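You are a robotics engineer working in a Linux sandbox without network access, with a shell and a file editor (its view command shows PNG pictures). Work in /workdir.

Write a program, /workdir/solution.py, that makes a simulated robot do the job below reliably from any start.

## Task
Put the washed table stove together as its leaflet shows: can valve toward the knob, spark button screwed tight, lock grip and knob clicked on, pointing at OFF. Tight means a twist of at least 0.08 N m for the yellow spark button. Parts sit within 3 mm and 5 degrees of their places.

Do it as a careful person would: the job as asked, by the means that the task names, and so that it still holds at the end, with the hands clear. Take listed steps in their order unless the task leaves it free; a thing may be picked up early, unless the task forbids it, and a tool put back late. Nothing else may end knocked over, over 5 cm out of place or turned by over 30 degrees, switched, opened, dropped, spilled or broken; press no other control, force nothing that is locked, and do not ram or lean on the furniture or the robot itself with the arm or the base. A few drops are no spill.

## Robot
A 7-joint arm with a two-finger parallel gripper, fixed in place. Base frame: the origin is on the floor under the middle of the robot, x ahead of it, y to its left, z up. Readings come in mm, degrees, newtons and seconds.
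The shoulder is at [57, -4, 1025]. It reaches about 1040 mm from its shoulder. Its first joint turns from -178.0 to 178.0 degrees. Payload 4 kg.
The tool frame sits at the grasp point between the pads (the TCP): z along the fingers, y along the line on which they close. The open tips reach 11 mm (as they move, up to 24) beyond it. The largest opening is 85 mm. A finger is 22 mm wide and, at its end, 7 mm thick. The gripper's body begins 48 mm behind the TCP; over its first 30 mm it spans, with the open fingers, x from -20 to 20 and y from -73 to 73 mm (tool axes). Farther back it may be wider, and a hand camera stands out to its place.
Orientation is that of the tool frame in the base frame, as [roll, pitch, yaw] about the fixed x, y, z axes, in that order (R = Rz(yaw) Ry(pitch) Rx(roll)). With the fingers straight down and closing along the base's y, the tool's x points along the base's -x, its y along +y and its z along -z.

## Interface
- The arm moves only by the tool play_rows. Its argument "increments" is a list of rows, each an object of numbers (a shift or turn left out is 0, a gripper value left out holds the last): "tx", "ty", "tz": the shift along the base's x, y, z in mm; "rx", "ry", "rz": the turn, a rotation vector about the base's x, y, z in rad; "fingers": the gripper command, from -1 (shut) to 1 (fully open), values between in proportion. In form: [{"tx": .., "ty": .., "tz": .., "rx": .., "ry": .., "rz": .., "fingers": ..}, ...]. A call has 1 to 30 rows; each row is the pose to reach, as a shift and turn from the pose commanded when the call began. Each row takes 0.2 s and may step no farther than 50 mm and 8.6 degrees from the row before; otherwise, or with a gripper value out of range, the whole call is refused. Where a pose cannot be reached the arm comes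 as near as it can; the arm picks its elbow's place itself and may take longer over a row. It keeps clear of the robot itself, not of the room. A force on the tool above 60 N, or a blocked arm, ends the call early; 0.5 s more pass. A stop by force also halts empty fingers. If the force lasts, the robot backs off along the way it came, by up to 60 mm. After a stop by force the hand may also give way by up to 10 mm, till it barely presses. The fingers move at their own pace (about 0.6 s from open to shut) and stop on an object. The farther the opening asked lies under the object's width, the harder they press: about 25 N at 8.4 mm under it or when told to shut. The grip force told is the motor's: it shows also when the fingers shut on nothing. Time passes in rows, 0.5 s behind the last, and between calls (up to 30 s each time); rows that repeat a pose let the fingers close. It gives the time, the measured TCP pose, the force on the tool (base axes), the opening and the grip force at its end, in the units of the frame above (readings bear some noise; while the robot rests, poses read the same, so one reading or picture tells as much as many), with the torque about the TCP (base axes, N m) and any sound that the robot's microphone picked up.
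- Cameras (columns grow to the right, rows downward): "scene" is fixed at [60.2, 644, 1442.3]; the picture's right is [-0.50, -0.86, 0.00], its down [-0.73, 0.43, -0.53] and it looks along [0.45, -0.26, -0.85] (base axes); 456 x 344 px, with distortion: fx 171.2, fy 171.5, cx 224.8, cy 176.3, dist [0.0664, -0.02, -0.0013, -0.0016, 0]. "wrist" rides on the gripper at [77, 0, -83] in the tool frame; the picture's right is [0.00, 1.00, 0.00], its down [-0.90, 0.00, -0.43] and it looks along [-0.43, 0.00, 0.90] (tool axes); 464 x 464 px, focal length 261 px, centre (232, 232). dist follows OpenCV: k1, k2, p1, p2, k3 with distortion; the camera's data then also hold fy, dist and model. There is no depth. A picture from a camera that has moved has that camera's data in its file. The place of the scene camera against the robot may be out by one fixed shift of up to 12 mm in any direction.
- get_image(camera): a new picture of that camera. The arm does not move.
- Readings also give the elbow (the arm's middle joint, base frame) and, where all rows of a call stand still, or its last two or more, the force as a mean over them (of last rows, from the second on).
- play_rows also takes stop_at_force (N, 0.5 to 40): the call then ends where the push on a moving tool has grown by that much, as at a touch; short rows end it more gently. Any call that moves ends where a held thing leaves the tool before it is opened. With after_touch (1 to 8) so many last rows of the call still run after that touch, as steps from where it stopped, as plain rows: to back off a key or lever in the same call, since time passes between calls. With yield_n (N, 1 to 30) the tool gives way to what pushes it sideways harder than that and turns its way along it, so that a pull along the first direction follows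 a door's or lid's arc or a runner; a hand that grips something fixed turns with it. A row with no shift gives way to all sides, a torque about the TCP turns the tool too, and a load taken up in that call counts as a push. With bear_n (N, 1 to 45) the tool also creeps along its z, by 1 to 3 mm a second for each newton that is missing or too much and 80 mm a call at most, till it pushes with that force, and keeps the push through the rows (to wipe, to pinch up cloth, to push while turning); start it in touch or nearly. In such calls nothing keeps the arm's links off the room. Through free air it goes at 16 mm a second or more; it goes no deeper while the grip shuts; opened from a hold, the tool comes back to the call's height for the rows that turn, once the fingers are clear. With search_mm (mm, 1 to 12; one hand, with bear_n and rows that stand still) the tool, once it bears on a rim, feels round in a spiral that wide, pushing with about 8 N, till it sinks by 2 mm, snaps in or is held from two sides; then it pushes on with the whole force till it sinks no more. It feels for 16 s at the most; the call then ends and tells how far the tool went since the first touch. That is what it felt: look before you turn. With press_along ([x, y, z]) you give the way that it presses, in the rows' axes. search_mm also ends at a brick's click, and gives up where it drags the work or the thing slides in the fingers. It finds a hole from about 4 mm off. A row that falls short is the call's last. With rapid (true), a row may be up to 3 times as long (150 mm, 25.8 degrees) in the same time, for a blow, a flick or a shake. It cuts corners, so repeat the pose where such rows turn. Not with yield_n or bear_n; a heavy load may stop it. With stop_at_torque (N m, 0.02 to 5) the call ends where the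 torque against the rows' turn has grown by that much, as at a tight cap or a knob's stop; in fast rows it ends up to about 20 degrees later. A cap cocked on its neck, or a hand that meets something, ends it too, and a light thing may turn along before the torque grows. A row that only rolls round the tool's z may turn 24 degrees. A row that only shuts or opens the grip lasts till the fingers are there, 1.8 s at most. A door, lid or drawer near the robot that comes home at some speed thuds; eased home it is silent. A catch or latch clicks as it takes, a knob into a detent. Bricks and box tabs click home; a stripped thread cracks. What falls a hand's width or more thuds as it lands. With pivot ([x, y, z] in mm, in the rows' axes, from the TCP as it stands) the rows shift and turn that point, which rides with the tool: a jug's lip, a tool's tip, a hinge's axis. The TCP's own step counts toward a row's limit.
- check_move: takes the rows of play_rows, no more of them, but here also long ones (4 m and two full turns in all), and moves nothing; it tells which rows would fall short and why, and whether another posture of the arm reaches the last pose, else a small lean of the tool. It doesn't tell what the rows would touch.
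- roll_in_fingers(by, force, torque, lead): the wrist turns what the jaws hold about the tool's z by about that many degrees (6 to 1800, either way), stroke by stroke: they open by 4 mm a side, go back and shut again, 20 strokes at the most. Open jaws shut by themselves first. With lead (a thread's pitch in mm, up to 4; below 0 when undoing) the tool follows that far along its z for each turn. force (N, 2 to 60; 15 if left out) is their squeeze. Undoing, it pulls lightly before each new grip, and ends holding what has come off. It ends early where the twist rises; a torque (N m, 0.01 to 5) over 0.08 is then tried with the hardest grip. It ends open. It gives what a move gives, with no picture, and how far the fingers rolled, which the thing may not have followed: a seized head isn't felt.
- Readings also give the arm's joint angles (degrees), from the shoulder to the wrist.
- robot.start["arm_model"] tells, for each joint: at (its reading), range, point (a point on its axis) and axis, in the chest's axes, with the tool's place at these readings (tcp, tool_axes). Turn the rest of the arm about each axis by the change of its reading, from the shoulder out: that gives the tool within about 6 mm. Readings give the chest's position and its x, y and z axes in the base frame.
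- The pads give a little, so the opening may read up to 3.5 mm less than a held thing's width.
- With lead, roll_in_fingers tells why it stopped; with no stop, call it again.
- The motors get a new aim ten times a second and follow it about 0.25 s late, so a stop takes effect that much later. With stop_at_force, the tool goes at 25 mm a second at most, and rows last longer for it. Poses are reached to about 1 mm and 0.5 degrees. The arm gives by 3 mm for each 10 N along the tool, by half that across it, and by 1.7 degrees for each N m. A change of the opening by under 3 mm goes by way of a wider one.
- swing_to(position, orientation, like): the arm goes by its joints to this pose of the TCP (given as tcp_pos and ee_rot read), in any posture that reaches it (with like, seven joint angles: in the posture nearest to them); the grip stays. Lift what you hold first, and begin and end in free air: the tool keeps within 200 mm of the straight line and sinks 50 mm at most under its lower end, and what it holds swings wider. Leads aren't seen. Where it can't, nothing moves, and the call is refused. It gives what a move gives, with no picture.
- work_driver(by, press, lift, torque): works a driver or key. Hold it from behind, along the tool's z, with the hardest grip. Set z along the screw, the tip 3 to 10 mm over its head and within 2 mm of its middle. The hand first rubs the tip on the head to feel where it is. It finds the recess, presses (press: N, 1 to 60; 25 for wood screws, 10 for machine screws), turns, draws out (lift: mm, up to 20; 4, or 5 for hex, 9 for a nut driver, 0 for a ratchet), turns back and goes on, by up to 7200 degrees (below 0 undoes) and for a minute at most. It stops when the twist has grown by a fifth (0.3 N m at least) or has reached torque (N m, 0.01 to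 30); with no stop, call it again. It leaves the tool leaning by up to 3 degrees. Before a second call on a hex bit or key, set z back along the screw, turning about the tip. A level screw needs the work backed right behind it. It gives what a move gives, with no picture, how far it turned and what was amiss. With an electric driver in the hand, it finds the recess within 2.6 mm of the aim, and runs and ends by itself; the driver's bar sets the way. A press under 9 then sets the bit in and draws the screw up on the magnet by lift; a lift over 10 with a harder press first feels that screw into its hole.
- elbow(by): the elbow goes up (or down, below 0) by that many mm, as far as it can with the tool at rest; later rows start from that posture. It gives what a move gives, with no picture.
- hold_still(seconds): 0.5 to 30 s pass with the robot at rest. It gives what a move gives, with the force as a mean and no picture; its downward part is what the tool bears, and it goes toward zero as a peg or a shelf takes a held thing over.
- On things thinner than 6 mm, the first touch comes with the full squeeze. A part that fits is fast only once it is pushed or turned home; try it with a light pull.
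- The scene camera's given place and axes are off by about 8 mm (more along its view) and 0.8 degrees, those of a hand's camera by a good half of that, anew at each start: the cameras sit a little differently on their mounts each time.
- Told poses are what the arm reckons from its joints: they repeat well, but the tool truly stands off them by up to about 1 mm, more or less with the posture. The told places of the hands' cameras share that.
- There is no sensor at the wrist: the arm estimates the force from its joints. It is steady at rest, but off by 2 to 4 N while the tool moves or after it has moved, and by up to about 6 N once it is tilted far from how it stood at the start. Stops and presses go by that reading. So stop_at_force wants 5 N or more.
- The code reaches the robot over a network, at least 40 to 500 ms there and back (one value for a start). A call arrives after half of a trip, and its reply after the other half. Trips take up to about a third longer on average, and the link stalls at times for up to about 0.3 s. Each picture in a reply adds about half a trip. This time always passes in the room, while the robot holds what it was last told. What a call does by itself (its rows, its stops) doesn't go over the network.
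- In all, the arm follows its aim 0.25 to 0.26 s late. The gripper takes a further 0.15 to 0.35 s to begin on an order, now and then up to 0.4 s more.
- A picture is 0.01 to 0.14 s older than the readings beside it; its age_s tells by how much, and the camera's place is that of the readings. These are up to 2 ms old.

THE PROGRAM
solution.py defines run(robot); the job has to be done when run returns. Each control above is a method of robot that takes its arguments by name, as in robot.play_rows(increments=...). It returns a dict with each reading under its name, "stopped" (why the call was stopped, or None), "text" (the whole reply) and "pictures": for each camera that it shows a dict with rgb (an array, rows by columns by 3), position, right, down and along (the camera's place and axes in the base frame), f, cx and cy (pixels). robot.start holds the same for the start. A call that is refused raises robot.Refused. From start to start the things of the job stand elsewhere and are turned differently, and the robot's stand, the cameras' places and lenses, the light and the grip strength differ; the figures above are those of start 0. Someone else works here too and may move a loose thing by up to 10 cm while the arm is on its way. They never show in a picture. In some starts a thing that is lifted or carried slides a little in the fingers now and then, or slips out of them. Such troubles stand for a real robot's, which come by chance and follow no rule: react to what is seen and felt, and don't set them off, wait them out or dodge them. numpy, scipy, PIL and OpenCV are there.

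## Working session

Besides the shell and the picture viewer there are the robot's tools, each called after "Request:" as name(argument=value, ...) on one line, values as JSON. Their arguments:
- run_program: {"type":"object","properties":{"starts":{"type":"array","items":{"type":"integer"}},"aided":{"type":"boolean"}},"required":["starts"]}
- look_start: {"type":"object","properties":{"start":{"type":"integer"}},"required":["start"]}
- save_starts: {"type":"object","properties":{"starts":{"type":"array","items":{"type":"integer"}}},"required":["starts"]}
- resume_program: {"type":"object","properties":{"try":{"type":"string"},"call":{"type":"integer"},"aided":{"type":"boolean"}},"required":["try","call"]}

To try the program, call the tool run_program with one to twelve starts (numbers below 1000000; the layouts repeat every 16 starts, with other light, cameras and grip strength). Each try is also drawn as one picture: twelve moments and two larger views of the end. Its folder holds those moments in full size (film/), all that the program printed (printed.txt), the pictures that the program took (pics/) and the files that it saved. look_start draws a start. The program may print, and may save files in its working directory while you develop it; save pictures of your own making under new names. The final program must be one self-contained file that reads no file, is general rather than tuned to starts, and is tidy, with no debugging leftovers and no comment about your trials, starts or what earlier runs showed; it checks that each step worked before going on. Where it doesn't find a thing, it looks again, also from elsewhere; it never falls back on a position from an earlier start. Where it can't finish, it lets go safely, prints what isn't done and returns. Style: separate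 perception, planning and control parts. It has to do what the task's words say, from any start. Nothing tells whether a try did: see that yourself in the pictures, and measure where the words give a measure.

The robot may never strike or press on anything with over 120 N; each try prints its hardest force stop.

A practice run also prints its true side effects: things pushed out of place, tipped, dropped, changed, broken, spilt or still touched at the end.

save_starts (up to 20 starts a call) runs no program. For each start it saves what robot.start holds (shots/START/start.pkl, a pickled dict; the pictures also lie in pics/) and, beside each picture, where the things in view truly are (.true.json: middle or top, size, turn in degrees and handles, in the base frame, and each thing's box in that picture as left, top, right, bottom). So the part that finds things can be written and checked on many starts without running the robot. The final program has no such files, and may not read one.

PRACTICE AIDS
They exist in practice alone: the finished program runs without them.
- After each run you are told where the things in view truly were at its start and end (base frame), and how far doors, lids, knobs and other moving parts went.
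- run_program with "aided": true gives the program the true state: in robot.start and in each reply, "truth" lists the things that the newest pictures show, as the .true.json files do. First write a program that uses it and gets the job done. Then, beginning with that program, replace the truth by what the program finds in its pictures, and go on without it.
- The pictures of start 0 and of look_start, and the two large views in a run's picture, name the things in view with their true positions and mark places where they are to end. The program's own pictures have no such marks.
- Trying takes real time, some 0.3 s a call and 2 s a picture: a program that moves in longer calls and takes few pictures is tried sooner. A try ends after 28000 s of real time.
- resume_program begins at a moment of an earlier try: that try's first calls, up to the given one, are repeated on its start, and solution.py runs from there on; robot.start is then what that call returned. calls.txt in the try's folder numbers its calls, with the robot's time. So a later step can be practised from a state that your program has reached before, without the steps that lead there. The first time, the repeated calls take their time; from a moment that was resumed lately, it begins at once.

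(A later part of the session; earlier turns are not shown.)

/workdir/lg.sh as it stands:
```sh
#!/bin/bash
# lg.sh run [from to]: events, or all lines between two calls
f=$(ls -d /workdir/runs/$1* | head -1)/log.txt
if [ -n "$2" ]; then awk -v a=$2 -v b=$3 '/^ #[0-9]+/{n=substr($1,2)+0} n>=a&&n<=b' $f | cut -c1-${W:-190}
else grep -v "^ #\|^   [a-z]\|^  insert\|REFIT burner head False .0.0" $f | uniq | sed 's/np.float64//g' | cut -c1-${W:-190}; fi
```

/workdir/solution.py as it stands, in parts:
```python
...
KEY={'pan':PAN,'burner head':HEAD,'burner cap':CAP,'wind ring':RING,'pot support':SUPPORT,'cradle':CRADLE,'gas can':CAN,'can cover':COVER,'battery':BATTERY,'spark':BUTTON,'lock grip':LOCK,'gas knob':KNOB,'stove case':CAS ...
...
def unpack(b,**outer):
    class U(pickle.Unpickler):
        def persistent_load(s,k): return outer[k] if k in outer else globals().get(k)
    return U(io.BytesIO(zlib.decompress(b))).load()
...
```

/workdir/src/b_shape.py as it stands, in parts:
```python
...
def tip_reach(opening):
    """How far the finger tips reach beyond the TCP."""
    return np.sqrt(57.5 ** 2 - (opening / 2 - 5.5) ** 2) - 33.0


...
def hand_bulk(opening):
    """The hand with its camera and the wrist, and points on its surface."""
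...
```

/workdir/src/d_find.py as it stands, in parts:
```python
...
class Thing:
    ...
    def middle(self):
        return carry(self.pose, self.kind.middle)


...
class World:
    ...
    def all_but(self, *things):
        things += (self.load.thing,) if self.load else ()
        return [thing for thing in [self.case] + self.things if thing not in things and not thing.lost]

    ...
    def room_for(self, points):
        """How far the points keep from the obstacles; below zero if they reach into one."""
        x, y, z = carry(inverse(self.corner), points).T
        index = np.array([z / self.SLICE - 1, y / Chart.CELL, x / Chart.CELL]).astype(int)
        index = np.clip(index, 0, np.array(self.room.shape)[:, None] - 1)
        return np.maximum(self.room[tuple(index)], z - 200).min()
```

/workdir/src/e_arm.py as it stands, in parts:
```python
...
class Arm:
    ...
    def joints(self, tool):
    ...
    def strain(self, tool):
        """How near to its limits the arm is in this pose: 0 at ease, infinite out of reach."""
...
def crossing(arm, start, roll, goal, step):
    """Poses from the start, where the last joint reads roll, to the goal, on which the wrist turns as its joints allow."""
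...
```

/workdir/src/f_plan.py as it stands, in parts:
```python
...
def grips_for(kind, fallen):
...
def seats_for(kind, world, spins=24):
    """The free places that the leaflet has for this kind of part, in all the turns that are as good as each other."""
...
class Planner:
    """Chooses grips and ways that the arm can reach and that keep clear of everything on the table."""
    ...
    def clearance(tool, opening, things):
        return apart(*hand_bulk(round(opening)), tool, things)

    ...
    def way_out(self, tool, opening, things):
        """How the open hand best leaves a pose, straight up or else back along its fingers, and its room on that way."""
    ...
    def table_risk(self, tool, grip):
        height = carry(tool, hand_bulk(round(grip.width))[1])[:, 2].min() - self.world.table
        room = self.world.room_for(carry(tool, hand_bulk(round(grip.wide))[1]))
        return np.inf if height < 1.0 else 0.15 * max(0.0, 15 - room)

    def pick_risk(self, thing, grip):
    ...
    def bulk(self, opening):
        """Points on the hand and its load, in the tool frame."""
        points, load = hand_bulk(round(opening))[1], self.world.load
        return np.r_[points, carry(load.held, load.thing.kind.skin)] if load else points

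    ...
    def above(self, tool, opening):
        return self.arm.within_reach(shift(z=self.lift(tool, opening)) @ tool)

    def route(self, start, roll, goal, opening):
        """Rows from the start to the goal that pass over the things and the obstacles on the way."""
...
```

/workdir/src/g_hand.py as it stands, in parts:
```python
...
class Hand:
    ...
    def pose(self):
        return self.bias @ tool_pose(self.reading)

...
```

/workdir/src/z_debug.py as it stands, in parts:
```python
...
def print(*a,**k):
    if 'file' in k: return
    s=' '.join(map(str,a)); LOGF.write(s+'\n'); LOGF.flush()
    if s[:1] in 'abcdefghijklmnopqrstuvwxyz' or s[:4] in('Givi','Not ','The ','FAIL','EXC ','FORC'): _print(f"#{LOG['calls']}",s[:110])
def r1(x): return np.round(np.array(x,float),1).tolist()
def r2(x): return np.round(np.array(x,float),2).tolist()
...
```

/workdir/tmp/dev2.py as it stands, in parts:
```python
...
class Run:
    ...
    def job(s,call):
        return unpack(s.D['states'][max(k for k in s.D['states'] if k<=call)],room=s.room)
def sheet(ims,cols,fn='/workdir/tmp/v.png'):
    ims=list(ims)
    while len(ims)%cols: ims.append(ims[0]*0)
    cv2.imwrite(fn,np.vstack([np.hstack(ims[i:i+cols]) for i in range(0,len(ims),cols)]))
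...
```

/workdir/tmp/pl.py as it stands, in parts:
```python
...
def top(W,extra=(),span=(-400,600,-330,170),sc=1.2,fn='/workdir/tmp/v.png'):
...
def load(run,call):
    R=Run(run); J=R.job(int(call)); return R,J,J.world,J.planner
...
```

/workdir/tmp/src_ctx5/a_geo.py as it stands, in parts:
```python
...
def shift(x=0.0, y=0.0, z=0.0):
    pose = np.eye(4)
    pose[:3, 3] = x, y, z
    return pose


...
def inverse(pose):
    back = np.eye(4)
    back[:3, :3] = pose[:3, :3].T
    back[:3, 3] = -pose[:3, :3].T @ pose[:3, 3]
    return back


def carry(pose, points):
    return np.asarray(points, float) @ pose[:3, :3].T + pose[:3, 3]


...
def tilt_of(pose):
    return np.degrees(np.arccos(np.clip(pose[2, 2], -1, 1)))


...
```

```bash
cd /workdir && for s in 32 34 36 44; do echo == $s; W=170 ./lg.sh 019_start$s | grep "pot support" | grep -v "REFIT\|INSERT" | awk '!/NONE/ || ++n<3' | awk '!/RECOVER/ || ++m<5' | cut -c1-150; done
```

```text
== 32
PLAN #153 pot support 1s cost 0.4 grip 0.4 w11.5/29.5 lean 25>25 tilt 0>0 drop 0  [-38.9, -214.2, 24.0]
PLAN #178 pot support 1s cost 0.8 grip 0.8 w11.5/29.5 lean 35>35 tilt 0>0 drop 0  [-192.9, -272.8, 24.0]
PLAN #202 pot support 0s cost 1.1 grip 0.1 w11.5/29.5 lean 15>15 tilt 0>0 drop 0  [132.4, -166.5, 24.0]
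FORCED DROP pot support mid
pot support: it slipped out of the fingers
   SEEN THROUGH pot support err [-10.9, 5.7, 5.9] tilt 10.9/57
   SEEN THROUGH pot support err [-10.7, 5.3, 5.3] tilt 11.5/57
   RECOVER pot support True 32s seats [(0.29), (0.31)] [(0.73, 56), (0.72, 56), (0.59, 32), (0.59, 35), (0.59, 35), (0.57, 30)] at [-63.7, -44.9, 78.0
PLAN #226 pot support 6s cost 3.9 grip 1.6 w11.5/29.5 lean 7>50 tilt 57>0 drop 0  [-63.7, -44.9, 78.0]
PLAN #250 pot support 1s cost 4.6 grip 0.1 w11.5/29.5 lean 10>10 tilt 0>0 drop 0  [195.6, -241.8, 24.0]
== 34
PLAN #264 pot support 1s cost 0.2 grip 0.2 w11.5/29.5 lean 20>20 tilt 0>0 drop 0  [-104.1, -164.8, 24.0]
FORCED DROP pot support start
pot support: it slipped out of the fingers
   RECOVER pot support True 31s seats [(0.18), (0.16), (0.19), (0.2)] [(0.87, 56), (0.87, 56), (0.87, 56), (0.87, 56), (0.87, 56), (0.53, 0)] at [-76.
PLAN #291 pot support 2s cost 0.6 grip 0.4 w11.5/29.5 lean 25>25 tilt 0>0 drop 0  [67.3, -229.4, 24.0]
PLAN #315 pot support 2s cost 0.1 grip 0.1 w11.5/29.5 lean 10>10 tilt 0>0 drop 0  [109.8, -173.8, 24.0]
PLAN #339 pot support 1s cost 0.0 grip 0.0 w11.5/29.5 lean 5>5 tilt 0>0 drop 0  [218.0, -218.1, 24.0]
PLAN #364 pot support 4s cost 3.6 grip 1.0 w11.5/19.5 lean 16>40 tilt 56>0 drop 0  [-76.3, -145.3, 16.2]
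   SITS pot support False [0.61, 1.0] [3.7, 1.0] [0.79, 1.0] [6.4, 2.6] err [-1.9, -5.1, -0.8] tilt 0.3/0
   SITS pot support False [0.58, 1.0] [4.4, 1.0] [0.71, 1.0] [5.5, 2.1] err [-3.8, -2.6, -1.0] tilt 0.3/0
   SITS pot support False [0.63, 1.0] [2.3, 0.8] [0.75, 1.0] [3.2, 1.4] err [-1.3, -2.7, -0.5] tilt 0.3/0
   SITS pot support False [0.7, 1.0] [1.9, 0.6] [0.8, 1.0] [2.7, 1.2] err [-0.4, -3.2, -0.4] tilt 0.3/0
   RECOVER pot support True 5s seats [] [(0.8, 0), (0.8, 0), (0.8, 0), (0.8, 0), (0.78, 3), (0.75, 4)] at [-6.7, -32.2, 86.2] err [0.7, -0.7, -0.1] ti
   RECOVER pot support True 6s seats [] [(0.78, 3), (0.77, 3), (0.75, 4), (0.75, 4), (0.75, 0), (0.7, 3)] at [-101.1, -30.4, 86.9] err [1.1, -1.5, 0.6
   RECOVER pot support True 6s seats [] [(0.75, 0), (0.74, 0), (0.7, 3), (0.7, 3), (0.69, 4), (0.64, 4)] at [-5.1, 63.1, 86.9] err [1.4, -1.2, 0.5] ti
== 36
PLAN #145 pot support 1s cost 0.2 grip 0.2 w11.5/29.5 lean 20>20 tilt 0>0 drop 0  [-69.3, -157.3, 24.0]
PLAN #171 pot support 1s cost 0.3 grip 0.2 w11.5/29.5 lean 20>20 tilt 0>0 drop 0  [-67.7, -227.7, 24.0]
PLAN #207 pot support 0s cost 0.0 grip 0.0 w11.5/29.5 lean 0>0 tilt 0>0 drop 0  [62.6, -186.8, 24.0]
PLAN #249 pot support 0s cost 1.0 grip 0.1 w11.5/29.5 lean 15>15 tilt 0>0 drop 0  [427.5, -119.9, 24.0]
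pot support: it slipped out of the fingers
   RECOVER pot support True 7s seats [(0.09)] [(0.76, 90), (0.76, 90), (0.76, 90), (0.76, 90), (0.76, 90), (0.76, 90)] at [197.5, -75.6, 6.0] err [0.2
FORCED DROP pot support start
pot support: it slipped out of the fingers
PLAN #356 pot support 10s NONE
   RECOVER pot support True 5s seats [(0.12)] [(0.78, 90), (0.78, 90), (0.78, 90), (0.78, 90), (0.78, 90), (0.78, 90)] at [197.7, -75.7, 6.0] err [0.1
PLAN #364 pot support 8s NONE
   RECOVER pot support True 7s seats [(0.09)] [(0.8, 90), (0.8, 90), (0.8, 90), (0.8, 90), (0.8, 90), (0.8, 90)] at [197.6, -75.6, 6.0] err [0.3, 1.3,
   RECOVER pot support True 7s seats [(0.08)] [(0.81, 90), (0.81, 90), (0.81, 90), (0.81, 90), (0.81, 90), (0.81, 90)] at [197.7, -75.7, 6.0] err [0.3
FAILED the pot support could not be fitted
== 44
PLAN #126 pot support 1s cost 0.4 grip 0.2 w11.5/29.5 lean 20>20 tilt 0>0 drop 0  [54.2, -243.3, 24.0]
PLAN #152 pot support 1s cost 0.2 grip 0.1 w11.5/29.5 lean 15>15 tilt 0>0 drop 0  [-80.5, -164.1, 24.0]
FORCED DROP pot support start
pot support: it slipped out of the fingers
   RECOVER pot support True 32s seats [(0.33), (0.26), (0.27)] [(0.5, 180), (0.5, 180), (0.5, 180), (0.5, 180), (0.49, 163), (0.49, 50)] at [-28.9, -1
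PLAN #176 pot support 1s cost 0.7 grip 0.2 w11.5/29.5 lean 20>20 tilt 0>0 drop 0  [-2.6, -188.3, 24.0]
PLAN #198 pot support 0s cost 0.0 grip 0.0 w11.5/29.5 lean 0>0 tilt 0>0 drop 0  [313.4, -184.8, 24.0]
PLAN #221 pot support 6s cost 9.4 grip 1.1 w11.5/29.5 lean 30>60 tilt 180>90 drop 0 TO TABLE [-29.3, -154.9, 24.0]
pot support: the fingers did not get hold of it
PLAN #238 pot support 4s cost 9.8 grip 0.8 w11.5/19.5 lean 30>60 tilt 180>90 drop 0 TO TABLE [-29.6, -155.2, 24.0]
   RECOVER pot support True 7s seats [(0.21)] [(0.77, 1), (0.76, 0), (0.76, 0), (0.76, 0), (0.76, 0), (0.76, 1)] at [-108.6, -219.1, 25.9] err [0.9, -
PLAN #269 pot support 0s cost 0.0 grip 0.0 w11.5/29.5 lean 1>0 tilt 1>0 drop 0  [-108.5, -219.1, 25.9]
```

```bash
cd /workdir && W=170 ./lg.sh 019_start34 | sed -n 4,24p; W=150 ./lg.sh 019_start34 99 113
```

```text
PLAN #77 burner cap 1s cost 0.0 grip 0.0 w51.5/69.5 lean 0>0 tilt 0>0 drop 0  [-26.5, -170.9, 8.0]
FORCED DROP burner cap end
burner cap: it slipped out of the fingers
  LET_GO #91
  REVIEW #94
   RECOVER burner cap True 2s seats [(0.55)] [(0.69, 9), (0.69, 9), (0.66, 6), (0.64, 5)] at [-51.4, 8.3, 100.4] err [0.8, -0.3, 1.1] tilt 9.3/11
PLAN #103 burner cap 1s cost 0.0 grip 0.0 w51.5/69.5 lean 9>0 tilt 9>0 drop 0  [-51.4, 8.3, 100.4]
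burner cap: the fingers did not get hold of it
  LET_GO #112
  REVIEW #115
PLAN #121 burner cap 1s cost 0.0 grip 0.0 w51.5/69.5 lean 4>5 tilt 9>0 drop 0  [-52.1, 13.4, 100.4]
burner cap: the fingers did not get hold of it
  LET_GO #129
  REVIEW #132
PLAN #139 burner cap 1s cost 0.0 grip 0.0 w51.5/69.5 lean 14>5 tilt 9>0 drop 0  [-52.6, 13.9, 100.4]
burner cap: the fingers did not get hold of it
  LET_GO #150
  REVIEW #153
PLAN #161 burner cap 1s cost 0.0 grip 0.0 w51.5/69.5 lean 14>5 tilt 9>0 drop 0  [-52.3, 13.3, 100.4]
burner cap: the fingers did not get hold of it
  LET_GO #170
 #99 pic
 #100 play_8 t=187 z=953.0 F=[-0.9  0.3 -1.6] w=84.7/0.0 q3=-3 q7=-2  
 #101 pic
 #102 play_8 t=190 z=937.2 F=[-0.4 -0.1  0.2] w=84.7/0.1 q3=-16 q7=16  
 #103 pic
   refit stove case True [0.84, 1.0] [0.4, -0.3, 0.0, 0.0, 0.0, 0.0] err [0.7, -0.3, 2.6] tilt 0.0/0
   RECOVER burner cap True 2s seats [np.float64(0.55)] [(0.69, 9), (0.69, 9), (0.66, 6), (0.64, 5)] at [-51.4, 8.3, 100.4] err [0.8, -0.3, 1.1] tilt 9
   refit burner cap True [0.7, 1.0] [-0.0, 0.0, -0.0, 0.0, 0.0, 0.0] err [0.8, -0.4, 1.1] tilt 9.3/11
PLAN #103 burner cap 1s cost 0.0 grip 0.0 w51.5/69.5 lean 9>0 tilt 9>0 drop 0  [-51.4, 8.3, 100.4]
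 #104 play_20 t=198 z=896.8 F=[-1.  -0.1  0.4] w=70.0/0.1 q3=19 q7=-102  
 #105 pic
   refit burner cap True [0.61, 1.0] [-0.8, -0.3, -0.1, 0.0, 0.0, 0.0] err [1.6, -0.6, 1.1] tilt 9.3/11
 #106 play_2 t=200 z=879.7 F=[-0.6  0.8  0.7] w=70.0/0.1 q3=19 q7=-102  
 #107 pic
   refit burner cap True [0.55, 1.0] [0.3, 0.2, 0.1, 0.0, 0.0, 0.0] err [1.3, -0.6, 1.1] tilt 9.3/11
 #108 play_2 t=202 z=873.4 F=[-0.2  1.6  1.3] w=70.0/0.1 q3=19 q7=-102  
 #109 play_4 t=203 z=860.3 F=[-1.1  1.1  2.3] w=70.0/0.0 q3=19 q7=-102  
 #110 play_3 t=206 z=868.2 F=[0.  0.7 0.2] w=0.0/29.7 q3=19 q7=-102 stopped in row 1: the held thing left the tool; the commanded pose is  
 #111 play_3 t=207 z=866.9 F=[-4.8 -1.7 10.1] w=0.0/32.0 q3=19 q7=-102  
 #112 play_3 t=210 z=866.8 F=[0.3 0.7 0.3] w=70.0/0.1 q3=19 q7=-102  
burner cap: the fingers did not get hold of it
  LET_GO #112
 #113 play_3 t=211 z=866.9 F=[0.5 0.7 0.3] w=70.0/0.0 q3=19 q7=-102  
```

```bash
cd /workdir && W=200 ./lg.sh 019_start35 | awk '/FORCED DROP battery/{p=1} p' | grep -v "REVIEW\|LET_GO" | head -24 | sed 's/(0\.[0-9]*, [0-9]*), (0\.[0-9]*, [0-9]*), (0\.[0-9]*, [0-9]*)\]/]/'; echo; W=200 ./lg.sh 019_start39 | awk '/PLAN.*can cover/{p=1} p' | grep -v "REVIEW\|LET_GO" | head -8| sed 's/(0\.[0-9]*, [0-9]*), (0\.[0-9]*, [0-9]*), (0\.[0-9]*, [0-9]*)\]/]/'
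```

```text
FORCED DROP battery end
battery: it slipped out of the fingers
   RECOVER battery True 2s seats [(0.39)] [(0.71, 86), (0.7, 86), (0.69, 87), ] at [94.5, -62.7, 64.5] err [0.7, -0.5, -0.7] tilt 86.4/90
PLAN #455 battery 78s NONE
   SEEN THROUGH battery err [0.3, -0.3, -0.3] tilt 88.8/90
   SEEN THROUGH battery err [0.3, -0.3, -0.4] tilt 88.7/90
   SEEN THROUGH battery err [0.3, -0.2, -0.3] tilt 89.1/90
   SEEN THROUGH battery err [0.1, 0.1, 0.4] tilt 92.0/90
   SEEN THROUGH battery err [0.8, -0.4, 0.1] tilt 89.9/90
   SEEN THROUGH battery err [0.3, -0.3, -0.3] tilt 88.9/90
   SEEN THROUGH battery err [0.3, -0.3, -0.3] tilt 88.8/90
   SEEN THROUGH battery err [0.3, -0.3, -0.4] tilt 88.7/90
   SEEN THROUGH battery err [0.3, -0.2, -0.3] tilt 89.1/90
   SEEN THROUGH battery err [0.1, 0.1, 0.4] tilt 92.0/90
   SEEN THROUGH battery err [0.8, -0.4, 0.1] tilt 89.9/90
   SEEN THROUGH battery err [14.3, -3.7, 12.8] tilt 151.5/90
   RECOVER battery False 5s seats [(0.31)] [(0.72, 88), (0.72, 88), (0.71, 88), ] at [94.6, -62.7, 64.5] err [0.7, -0.5, -0.7] tilt 86.4/90
  SEEK #463
   RECOVER battery True 2s seats [(0.36)] [(0.67, 87), (0.67, 87), (0.53, 104), (0.49, 88), (0.42, 88), (-0.29, 73)] at [94.4, -63.2, 64.4] err [0.0, -0.7, -0.9] tilt 87.6/90
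PLAN #472 battery 80s NONE
   SEEN THROUGH battery err [-0.0, 0.3, 0.8] tilt 93.8/90
   SEEN THROUGH battery err [-0.1, 0.4, 0.9] tilt 94.1/90
   SEEN THROUGH battery err [-0.0, 0.3, 0.8] tilt 93.8/90
   SEEN THROUGH battery err [-0.1, 0.4, 0.9] tilt 94.1/90

PLAN #281 can cover 0s cost 0.8 grip 0.8 w50/68 lean 10>10 tilt 0>0 drop 0  [407.5, 97.4, 22.5]
FORCED DROP can cover mid
can cover: it slipped out of the fingers
   RECOVER can cover False 4s seats [(0.06), (0.12)] [(-0.26, 8), (-0.26, 8), (-0.84, 0), (-0.84, 0)] at [172.5, 47.4, 254.8] err [-162.3, 63.5, 232.8] tilt 8.1/180
  SEEK #304
   RECOVER can cover False 4s seats [(0.06), (0.12)] [(-0.27, 9), (-0.27, 9), (-0.87, 0), (-0.87, 0)] at [172.6, 47.4, 254.8] err [-162.3, 63.5, 232.8] tilt 8.1/180
   RECOVER can cover False 7s seats [(0.06), (0.1)] [(0.32, 24), (0.31, 24), (0.31, 43), ] at [172.4, 47.6, 254.8] err [-162.3, 63.5, 232.8] tilt 8.1/180
   RECOVER can cover False 6s seats [(0.04), (0.03)] [(0.36, 22), (0.35, 21), (0.26, 17), ] at [172.0, 47.2, 254.8] err [-162.3, 63.5, 232.8] tilt 8.1/180
```

```bash
cd /workdir && W=200 ./lg.sh 019_start44 | awk '/PLAN.*can cover/{p=1} p' | grep -v "REVIEW\|LET_GO" | head -22 | sed 's/(0\.[0-9]*, [0-9]*), (0\.[0-9]*, [0-9]*), (0\.[0-9]*, [0-9]*)\]/]/'; echo; W=200 ./lg.sh 019_start47 | awk '/PLAN.*cradle/{p=1} p' | grep -v "REVIEW\|LET_GO" | head -22| sed 's/(0\.[0-9]*, [0-9]*), (0\.[0-9]*, [0-9]*), (0\.[0-9]*, [0-9]*)\]/]/'
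```

```text
PLAN #365 can cover 0s cost 0.8 grip 0.8 w50/68 lean 10>10 tilt 0>0 drop 0  [381.9, 69.9, 22.5]
FORCED DROP can cover end
can cover: it slipped out of the fingers
   RECOVER can cover False 6s seats [(0.42), (0.42)] [(0.36, 19), (0.34, 21), (0.28, 35), ] at [89.5, 32.5, 150.1] err [-0.6, 0.8, 68.8] tilt 5.7/6
   SITS gas can False [0.12, 0.01] [2.8, 0.3] [0.21, 0.01] [8.3, 0.3] err [-1.1, -1.0, 1.1] tilt 90.0/90
   RECOVER can cover True 2s seats [] [(0.72, 6), (0.71, 6), (0.71, 6), ] at [90.9, 31.1, 81.2] err [-0.6, -1.2, -0.1] tilt 6.1/6
   RECOVER gas can False 3s seats [(0.0)] [(0.04, 46), (0.02, 35), (0.02, 46), ] at [92.9, 31.9, 44.3] err [-0.7, -1.2, 1.1] tilt 89.9/90
  SEEK #388
   RECOVER gas can False 3s seats [(0.0)] [(0.05, 84), (0.05, 84), (0.05, 84), ] at [93.0, 31.9, 44.3] err [-0.7, -1.2, 1.1] tilt 89.9/90
   RECOVER gas can False 3s seats [(0.0)] [(0.0, 71), (0.0, 71), (0.0, 118), ] at [93.3, 32.1, 44.3] err [-0.7, -1.2, 1.1] tilt 89.9/90
   RECOVER gas can False 5s seats [(0.0)] [(0.09, 90), (0.04, 124), (0.04, 128), ] at [92.9, 31.5, 44.3] err [-0.7, -1.2, 1.1] tilt 89.9/90
   RECOVER gas can False 3s seats [(0.0)] [(0.06, 90), (0.06, 90), (0.06, 90), ] at [93.5, 32.4, 44.3] err [-0.7, -1.2, 1.1] tilt 89.9/90
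   RECOVER gas can False 4s seats [(0.0)] [(0.0, 58), (0.0, 58), (0.0, 76), (-0.05, 75), (-0.16, 108), (-0.18, 48)] at [93.2, 31.6, 44.3] err [-0.7, -1.2, 1.1] tilt 89.9/90
   RECOVER gas can False 3s seats [(0.0)] [(0.0, 7), (0.0, 7), (0.0, 7), (0.0, 47), (0.0, 59), (-0.02, 115)] at [93.8, 32.0, 44.3] err [-0.7, -1.2, 1.1] tilt 89.9/90
gas can: the arm fell short
  SEEK #439
   RECOVER gas can False 5s seats [(0.0)] [(0.11, 40), (0.07, 39), (0.06, 90), ] at [93.0, 31.8, 44.3] err [-0.7, -1.2, 1.1] tilt 89.9/90
   RECOVER gas can False 4s seats [(0.0)] [(0.06, 90), (0.0, 111), (0.0, 100), ] at [93.3, 32.1, 44.3] err [-0.7, -1.2, 1.1] tilt 89.9/90
   RECOVER gas can False 5s seats [(0.0)] [(0.06, 90), (0.04, 57), (0.03, 127), ] at [92.8, 31.6, 44.3] err [-0.7, -1.2, 1.1] tilt 89.9/90
   RECOVER gas can False 3s seats [(0.0)] [(0.0, 21), (0.0, 104), (-0.01, 99), (-0.02, 67), (-0.02, 102), (-0.04, 137)] at [93.8, 32.4, 44.3] err [-0.7, -1.2, 1.1] tilt 89.9/90
   RECOVER gas can False 3s seats [(0.0)] [(0.0, 44), (0.0, 44), (0.0, 109), ] at [93.1, 31.8, 44.3] err [-0.7, -1.2, 1.1] tilt 89.9/90
   RECOVER gas can False 3s seats [(0.0)] [(0.0, 109), (0.0, 109), (0.0, 109), ] at [93.7, 32.0, 44.3] err [-0.7, -1.2, 1.1] tilt 89.9/90

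PLAN #396 can cradle 4s cost 0.7 grip 0.0 w76/85 lean 5>5 tilt 0>0 drop 8  [216.5, 1.3, 13.6]
FORCED DROP can cradle mid
can cradle: it slipped out of the fingers
   RECOVER can cradle True 3s seats [(0.03), (0.05)] [(0.86, 0), (0.86, 0), (0.86, 0), ] at [232.3, 1.2, 13.6] err [-0.0, 0.8, -0.7] tilt 0.0/0
PLAN #423 can cradle 4s cost 0.7 grip 0.0 w76/85 lean 5>5 tilt 0>0 drop 8  [232.3, 1.2, 13.6]
   REFIT can cradle False [0.13, 1.0] [-3.2, -3.9, 0.0, 0.0, 0.0, -0.5] err [-74.2, -66.8, -0.7] tilt 0.0/0
can cradle: it is not where it was
   REFIT can cradle False [0.14, 1.0] [0.4, 3.3, 0.0, 0.0, 0.0, 1.1] err [-74.2, -66.8, -0.7] tilt 0.0/0
   RECOVER can cradle True 2s seats [(0.03), (0.06)] [(0.87, 0), (0.87, 0), (0.87, 0), ] at [245.0, 100.6, 13.6] err [0.1, 0.7, -0.7] tilt 0.0/0
PLAN #439 can cover 54s cost 1.0 grip 0.0 w12/30 lean 0>0 tilt 0>0 drop 0 TO TABLE [354.8, -63.6, 22.5]
   SLID n=157 0.60/0.86 [0.2, -0.1, -0.3] 1.5deg over seat [0.7, 0.2, 2.9] err [-0.4, 0.6, 0.1] tilt 1.9/2
   RECOVER can cover True 6s seats [] [(0.51, 2), (0.51, 2), (0.51, 2), ] at [-270.3, -199.2, 24.5] err [0.7, 0.8, -0.9] tilt 2.4/2
PLAN #468 can cradle 48s NONE
   RECOVER can cradle True 2s seats [(0.05), (0.09)] [(0.89, 0), (0.89, 0), (0.89, 0), ] at [245.1, 100.3, 13.6] err [0.1, 0.6, -0.7] tilt 0.0/0
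PLAN #478 can cradle 47s NONE
   RECOVER can cradle True 2s seats [(0.04), (0.07)] [(0.88, 0), (0.88, 0), (0.88, 0), ] at [245.1, 100.2, 13.6] err [0.2, 0.4, -0.7] tilt 0.0/0
PLAN #488 can cradle 44s NONE
   RECOVER can cradle True 2s seats [(0.04), (0.06)] [(0.88, 0), (0.88, 0), (0.88, 0), ] at [245.1, 100.2, 13.6] err [0.1, 0.8, -0.7] tilt 0.0/0
PLAN #498 can cradle 42s NONE
   RECOVER can cradle True 2s seats [(0.05), (0.08)] [(0.89, 0), (0.89, 0), (0.89, 0), ] at [245.1, 100.2, 13.6] err [0.1, 0.6, -0.7] tilt 0.0/0
PLAN #508 can cradle 41s NONE
   RECOVER can cradle True 2s seats [(0.05), (0.07)] [(0.89, 0), (0.89, 0), (0.89, 0), ] at [245.1, 100.4, 13.6] err [0.1, 0.6, -0.7] tilt 0.0/0
```

```bash
cd /workdir/tmp && cat > why.py <<'EOF'
# why.py run call kind : where the grips get lost
from pl import *
R,J,W,P=load(*sys.argv[1:3]); kind=KEY[sys.argv[3]]; th=next(t for t in W.things if t.kind is kind and not t.seat); seats=seats_for(kind,W)
print('dist',np.linalg.norm(th.middle[:2]-J.arm.shoulder[:2]),'pose in stove',r2(inverse(W.case.pose)@th.pose)[:3])
G=[g for g in grips_for(kind,tilt_of(th.pose)>1) if th.pose[2]@g.tool[:,2]<-0.3]; print('grips',len(G))
ok=[(g,P.strain(th.pose@g.tool,50)) for g in G]; ok=[(g,s) for g,s in ok if s<np.inf]; print('reach',len(ok))
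rows=[]
for g,s in ok:
  for g in (g,g._replace(wide=min(g.width+8,85))):
    t=th.pose@g.tool; rows.append((g,s,P.table_risk(t,g),P.clearance(t,g.wide,[th]),P.clearance(t,g.wide,W.all_but(th)),P.way_out(t,g.wide,W.all_but())[1],P.pick_risk(th,g)))
print('table',sum(r[2]<np.inf for r in rows),'self',sum(r[3]>=.2 for r in rows),'others',sum(r[4]>=.5 for r in rows),'way',sum(r[5]>0 for r in rows),'all',sum(r[6]<np.inf for r in rows))
rows.sort(key=lambda r:(r[0].cost+r[1]+r[6],-min(r[3:6])))
for g,*x in rows[:int(os.environ.get('N',8))]: print(g.width,g.wide,round(g.cost,1),'strain,table,self,others,way,risk',r1(x),'lean',round(180-tilt_of(th.pose@g.tool)),'upright lean',round(180-tilt_of(g.tool)),r1(carry(g.tool,(0,0,tip_reach(g.width)))))
g=rows[0][0]; top(W,[(hand_bulk(round(g.wide))[0],th.pose@g.tool,(0,160,0))],span=(-400,600,-330,260),sc=1.0)
EOF
OMP_NUM_THREADS=1 timeout 300 python why.py 019_start47 468 cradle
```

```text
dist 774.5901140839553 pose in stove [[-0.98, -0.22, 0.0, 244.36], [0.22, -0.98, 0.0, 100.64], [0.0, 0.0, 1.0, 0.0]]
grips 312
reach 0
table 0 self 0 others 0 way 0 all 0Traceback (most recent call last):
  File "/workdir/tmp/why.py", line 14, in <module>
    g=rows[0][0]; top(W,[(hand_bulk(round(g.wide))[0],th.pose@g.tool,(0,160,0))],span=(-400,600,-330,260),sc=1.0)
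      ~~~~^^^
IndexError: list index out of range
```

```bash
cd /workdir && for d in runs/018* runs/019*; do awk -v d=${d:5} '/^PLAN/{plan=$0; n=0; delete L} /^ #/{L[++n]=$0} /FORCED/{f=1} /slipped out/{ if(!f){print d, substr(plan,1,95); for(i=n-1;i<=n;i++) print "     ",substr(L[i],1,130); want=1}; f=0} /RECOVER/&&want{print "     ",substr($0,4,28),substr($0,index($0," at [")); want=0}' $d/log.txt; done | sed 's/F=\[[^]]*\]//' | cut -c1-140
```

```text
018_start23 PLAN #47 burner head 2s cost 0.1 grip 0.1 w53.5/71.5 lean 10>10 tilt 0>0 drop 0  [-330.7, -145.
       #57 play_4 t=107 z=800.6  w=54.0/0.4 q3=-3  
       #58 play_2 t=109 z=803.5  w=0.0/31.3 q3=-3 stopped in row 2: the held thing left the tool; the commanded pose i
      RECOVER burner head True 2s   at [-256.2, -111.7, 18.3] err [-0.4, 0.3, 1.9] tilt 50.0/50
018_start25 PLAN #272 gas can 22s cost 4.6 grip 0.0 w65/85 lean 70>20 tilt 0>90 drop 10  [239.7, -154.6, 64
       #281 play_4 t=469 z=828.8  w=63.6/35.4 q3=8  
       #282 play_4 t=471 z=901.4  w=0.0/19.4 q3=8 stopped in row 4: the held thing left the tool; the commanded pose i
      RECOVER gas can True 1s seat  at [235.3, -137.5, 64.8] err [0.8, 0.2, -0.3] tilt 0.0/0
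019_start34 PLAN #531 wind ring 16s cost 2.9 grip 0.7 w2.6/10.6 lean 10>10 tilt 0>0 drop 0  [-53.7, 12.3, 7
       #555 play_4 t=1206 z=872.6  w=4.1/37.9 q3=-11 q7=124  
       #556 play_10 t=1209 z=868.8  w=0.0/32.3 q3=-11 q7=124 stopped in row 9: the force on the tool changed by as much a
      RECOVER wind ring False 3s s  at [-56.7, 14.2, 83.6] err [6.4, -0.6, -18.7] tilt 0.1/41
019_start35 PLAN #48 drip pan 0s cost 2.5 grip 1.3 w79/85 lean 45>45 tilt 0>0 drop 0  [-259.4, 156.2, 8.9]
       #56 pic
       #57 play_4 t=104 z=768.8  w=22.8/0.0 q3=16 q7=9 stopped in row 4: the held thing left the tool; the commanded p
      RECOVER drip pan True 4s sea  at [-263.4, 162.8, 8.9] err [1.4, -0.4, -0.3] tilt 0.0/0
019_start35 PLAN #70 drip pan 0s cost 2.6 grip 1.3 w79/85 lean 45>45 tilt 0>0 drop 0  [-263.4, 162.8, 8.9]
       #78 pic
       #79 play_4 t=139 z=774.2  w=28.8/0.1 q3=16 q7=8 stopped in row 4: the held thing left the tool; the commanded p
      RECOVER drip pan True 5s sea  at [-266.9, 170.6, 8.9] err [1.5, -0.4, -0.3] tilt 0.0/0
019_start35 PLAN #92 drip pan 0s cost 3.0 grip 1.3 w79/85 lean 45>45 tilt 0>0 drop 0  [-266.9, 170.6, 8.9]
       #102 play_2 t=179 z=791.7  w=79.9/24.0 q3=16 q7=6  
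       #103 play_28 t=182 z=961.9  w=14.4/2.8 q3=18 q7=-4 stopped in row 11: the held thing left the tool; the command
      RECOVER drip pan True 6s sea  at [-252.6, 136.0, 8.9] err [1.3, -0.1, -0.3] tilt 0.0/0
019_start36 PLAN #249 pot support 0s cost 1.0 grip 0.1 w11.5/29.5 lean 15>15 tilt 0>0 drop 0  [427.5, -119.
       #260 play_2 t=439 z=815.2  w=12.1/44.1 q3=-2 q7=121  
       #261 play_22 t=443 z=879.8  w=0.0/34.4 q3=6 q7=74 stopped in row 14: the held thing left the tool; the commande
      RECOVER pot support True 7s   at [197.5, -75.6, 6.0] err [0.2, 1.7, 0.1] tilt 90.0/90
019_start41 PLAN #31 drip pan 0s cost 0.3 grip 0.2 w79/85 lean 20>20 tilt 0>0 drop 0  [-266.2, 66.4, 8.9]
       #40 play_4 t=73 z=774.8  w=77.3/24.4 q3=-7 q7=-40  
       #41 play_4 t=75 z=850.3  w=0.0/20.1 q3=-7 q7=-38 stopped in row 4: the held thing left the tool; the commanded 
      RECOVER drip pan True 6s sea  at [-267.4, 66.7, 8.9] err [1.3, 0.1, -0.6] tilt 0.0/0
019_start41 PLAN #52 drip pan 0s cost 0.3 grip 0.2 w79/85 lean 20>20 tilt 0>0 drop 0  [-267.4, 66.7, 8.9]
       #62 play_4 t=112 z=849.0  w=79.9/24.8 q3=19 q7=-8  
       #63 play_15 t=114 z=875.2  w=29.5/0.1 q3=29 q7=-40 stopped in row 8: the held thing left the tool; the commande
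      RECOVER drip pan True 3s sea  at [-202.1, 46.5, 51.9] err [1.0, -0.2, -0.7] tilt 21.1/21
```

```bash
cd /workdir/tmp && cat > t28.py <<'EOF'
# height of the load's lowest point over the table along each recorded carry
from pl import *
out={}
for d in sorted(glob.glob('/workdir/runs/019*')):
    R=Run(os.path.basename(d)); Ws=[x['world'] and unpack(x['world'],room=R.room) for x in R.S]; A=R.job(9999).arm
    for i in range(len(Ws)-1):
        if Ws[i] and not Ws[i].load and Ws[i+1].load:
            W=Ws[i+1]; P=Planner(A,W); op=R.S[i]['opening']; k=W.load.thing.kind
            a=P.above(shift(z=15)@R.S[i]['tool'],op); b=R.S[i+1]['tool']; rows=P.route(a,A.joints(a)[6],b,op)
            h=[carry(p@W.load.held,k.corners)[:,2].min()-W.table for p in rows]
            out.setdefault(k.name,[]).append(int(max(h)))
for k,v in out.items(): print(k,sorted(v))
EOF
OMP_NUM_THREADS=1 timeout 500 python t28.py
```

```text
drip pan [88, 88, 88, 89, 90, 92, 94, 107, 114, 145, 213, 223]
burner head [91, 91, 91, 91, 91, 91, 91, 92, 92, 92, 94, 111]
burner cap [106, 107, 107, 108, 109, 109, 110, 110, 110, 110, 110, 132]
wind ring [116, 119, 119, 120, 120, 120, 121, 123, 123, 124, 124, 126, 130]
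pot support [59, 103, 103, 105, 105, 105, 105, 106, 106, 106, 107, 107, 107, 107, 107, 112, 116, 116, 117, 118, 118, 118, 119, 119, 119, 119, 119, 120, 120, 120, 120, 120, 121, 121, 123, 124, 124, 127, 128, 144, 144, 144, 144, 144, 144, 144, 144]
can cradle [90, 123, 123, 124, 125, 125, 132, 144, 144, 144, 165]
gas can [36, 89, 91, 91, 95, 105, 106, 106, 110, 110, 128]
can cover [34, 124, 124, 124, 125, 127, 127, 144, 228, 229, 235]
battery [88, 93, 113, 113, 113, 114, 114, 117, 117, 120, 124]
spark button [31, 38, 118, 123, 124, 124, 124, 124, 124, 124, 125, 128]
lock grip [42, 112, 126, 126, 126, 126, 126, 126, 127, 128, 136]
gas knob [72, 75, 91, 109, 111, 117, 117, 119, 119, 119, 119, 121, 122, 122]
```

```bash
cd /workdir/tmp && cat > t28.py <<'EOF'
# height of the load's lowest point over the table along each recorded carry
from pl import *
ims=[]
for d in sorted(glob.glob('/workdir/runs/01[89]*')):
    R=Run(os.path.basename(d)); Ws=[x['world'] and unpack(x['world'],room=R.room) for x in R.S]; A=R.job(9999).arm
    for i in range(len(Ws)-1):
        if Ws[i] and not Ws[i].load and Ws[i+1].load:
            W=Ws[i+1]; P=Planner(A,W); op=R.S[i]['opening']; k=W.load.thing.kind
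            a=P.above(shift(z=15)@R.S[i]['tool'],op); b=R.S[i+1]['tool']; rows=P.route(a,A.joints(a)[6],b,op)
            h=[carry(p@W.load.held,k.corners)[:,2].min()-W.table for p in rows]
            if max(h)>150:
                lev=crossing(A,a,A.joints(a)[6],b,23); rm=[W.room_for(carry(p,P.bulk(op))) for p in lev]
                print(d[-2:],k.name,int(max(h)),np.array(rm).astype(int)); j=int(np.argmin(rm))
                ims.append(top(W,[(hand_bulk(round(op))[0],lev[j],(0,160,0)),(k.shape,lev[j]@W.load.held,(255,0,0))],span=(-450,600,-330,300),sc=0.42,fn=None))
sheet(ims[:9],3)
EOF
OMP_NUM_THREADS=1 timeout 500 python t28.py
```

```text
16 drip pan 215 [ 21  12   4   9  18  21  18  17  15   6  -6 -15 -12  -9  -3   6  12  18  24  30]
16 pot support 156 [ -6  12  16  34  53  69  72  75  83  93 100 100 100  97]
16 can cover 233 [ 40  49  38  23   6  -6 -18 -27 -21 -12  -3   6  16  21  24]
16 gas knob 185 [ -8  -6  -8 -10 -15 -15 -15 -15 -15 -15 -15 -15 -15 -10  -6  -4  -4   4  15  21  29  36  42  49  55  70  76  84 100 100 100 100 100 100 100 100 100 100]
17 can cradle 167 [ 24  15   6  -3  -8  -6  -6  -6  -6  -8 -10 -15 -15 -15 -12  -6   3   8  15  21  27  30  27  27  27  26  24  24  27  30]
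19 can cover 228 [60 61 41 18  4 -3 -3  6 12 15 18 24 27 30 36]
19 spark button 156 [ 30  15   6  -8  -3  12  24  37  55  71  90 100 100 100 100]
22 can cradle 156 [ 15  21  21  21  21  23  16   8   3  -8  -9 -12 -12 -12  -9  -9  -9 -10 -12  -9  -6  -6   3   9  20  26  33  40  39  37]
25 pot support 188 [ 15  -4 -15 -21 -18 -21 -18   3  25  44  66  88 100 100  90  81  69  63  48  33  33  34  36]
25 gas can 227 [-27 -21  -8  21  31  50  72  92  84  72]
25 battery 231 [ 21   6  -6  -9 -10  -6  -2   1  -9 -18 -16  -8  15  19  29  32  36  42  64]
25 spark button 230 [ 12  25  25   4  -6  -8 -16 -25 -24 -24 -10  -8  12  30  53  73  93 100]
25 gas knob 237 [-12  -3 -18 -19 -12 -21 -20 -12  12  30  48  67]
27 battery 155 [  4  24  41  57  78  96 100 100  98  78  60  48]
29 can cover 228 [ 24  41  61  84 100  89  73  54  36  15  12   6  12  21  27]
31 drip pan 218 [18 21 18  3 -4 -3  6  9 15 29 41 51]
32 can cover 235 [ 42  53  42  25  10  -4 -16 -26 -21 -12  -3   8  15  18  25]
33 can cradle 165 [ 21  12   4  -3  -6  -8  -8  -9 -10 -12 -15 -15 -19 -16 -12  -6   3   6  15  21  25  27  27  24  24  24  24  24  27  30]
35 drip pan 213 [ -3 -18 -10  -3   4   6   6  -3 -15 -12  -6   3  12  24  39  54]
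35 can cover 228 [63 53 34 12 -4 -3 -6 -3  6  9 12 17 24 33 36]
40 can cover 229 [22 39 37 34 27 16 -4 -9 -8 -3  3 12 12 15 24 30]
47 drip pan 223 [15 21 17  6 -6 -6 -3  3 21 18 30 41 48]
```

```bash
cd /workdir && wc src/* && ls tmp | head -80
```

```text
    96    301   2476 src/a_geo.py
   299   1868  15510 src/b_shape.py
   192   1261  10848 src/c_see.py
   567   3987  33220 src/d_find.py
    97    590   4990 src/e_arm.py
   327   2377  18605 src/f_plan.py
   106    447   4394 src/g_hand.py
   380   1929  18646 src/h_job.py
    14     82   1052 src/y_pack.txt
   134    527   8544 src/z_debug.py
  2212  13369 118285 total
a.txt
b.txt
c_see.bak
calib.pkl
dev.py
dev2.py
fit_parts.py
fit_stove.py
geo.py
judge.py
mon.sh
o.py
o1.txt
o2.txt
p.py
pl.py
r1.py
r2.py
s0.png
s2.bak
sc0.png
sc1.png
show.py
src_ctx3
src_ctx4
src_ctx5
stove.pkl
stove2.pkl
sub.py
t1.py
t10.py
t11.py
t12.py
t13.py
t14.py
t15.py
t16.py
t17.py
t18.py
t2.py
t20.py
t21.py
t21a.txt
t21b.txt
t22.py
t23.py
t24.py
t25.py
t26.py
t27.py
t28.py
t3.py
t4.py
t5.py
t6.py
t7.py
t8.py
t9.py
tab.py
tri.py
v.png
v0.png
v2.png
why.py
worlds.pkl
```

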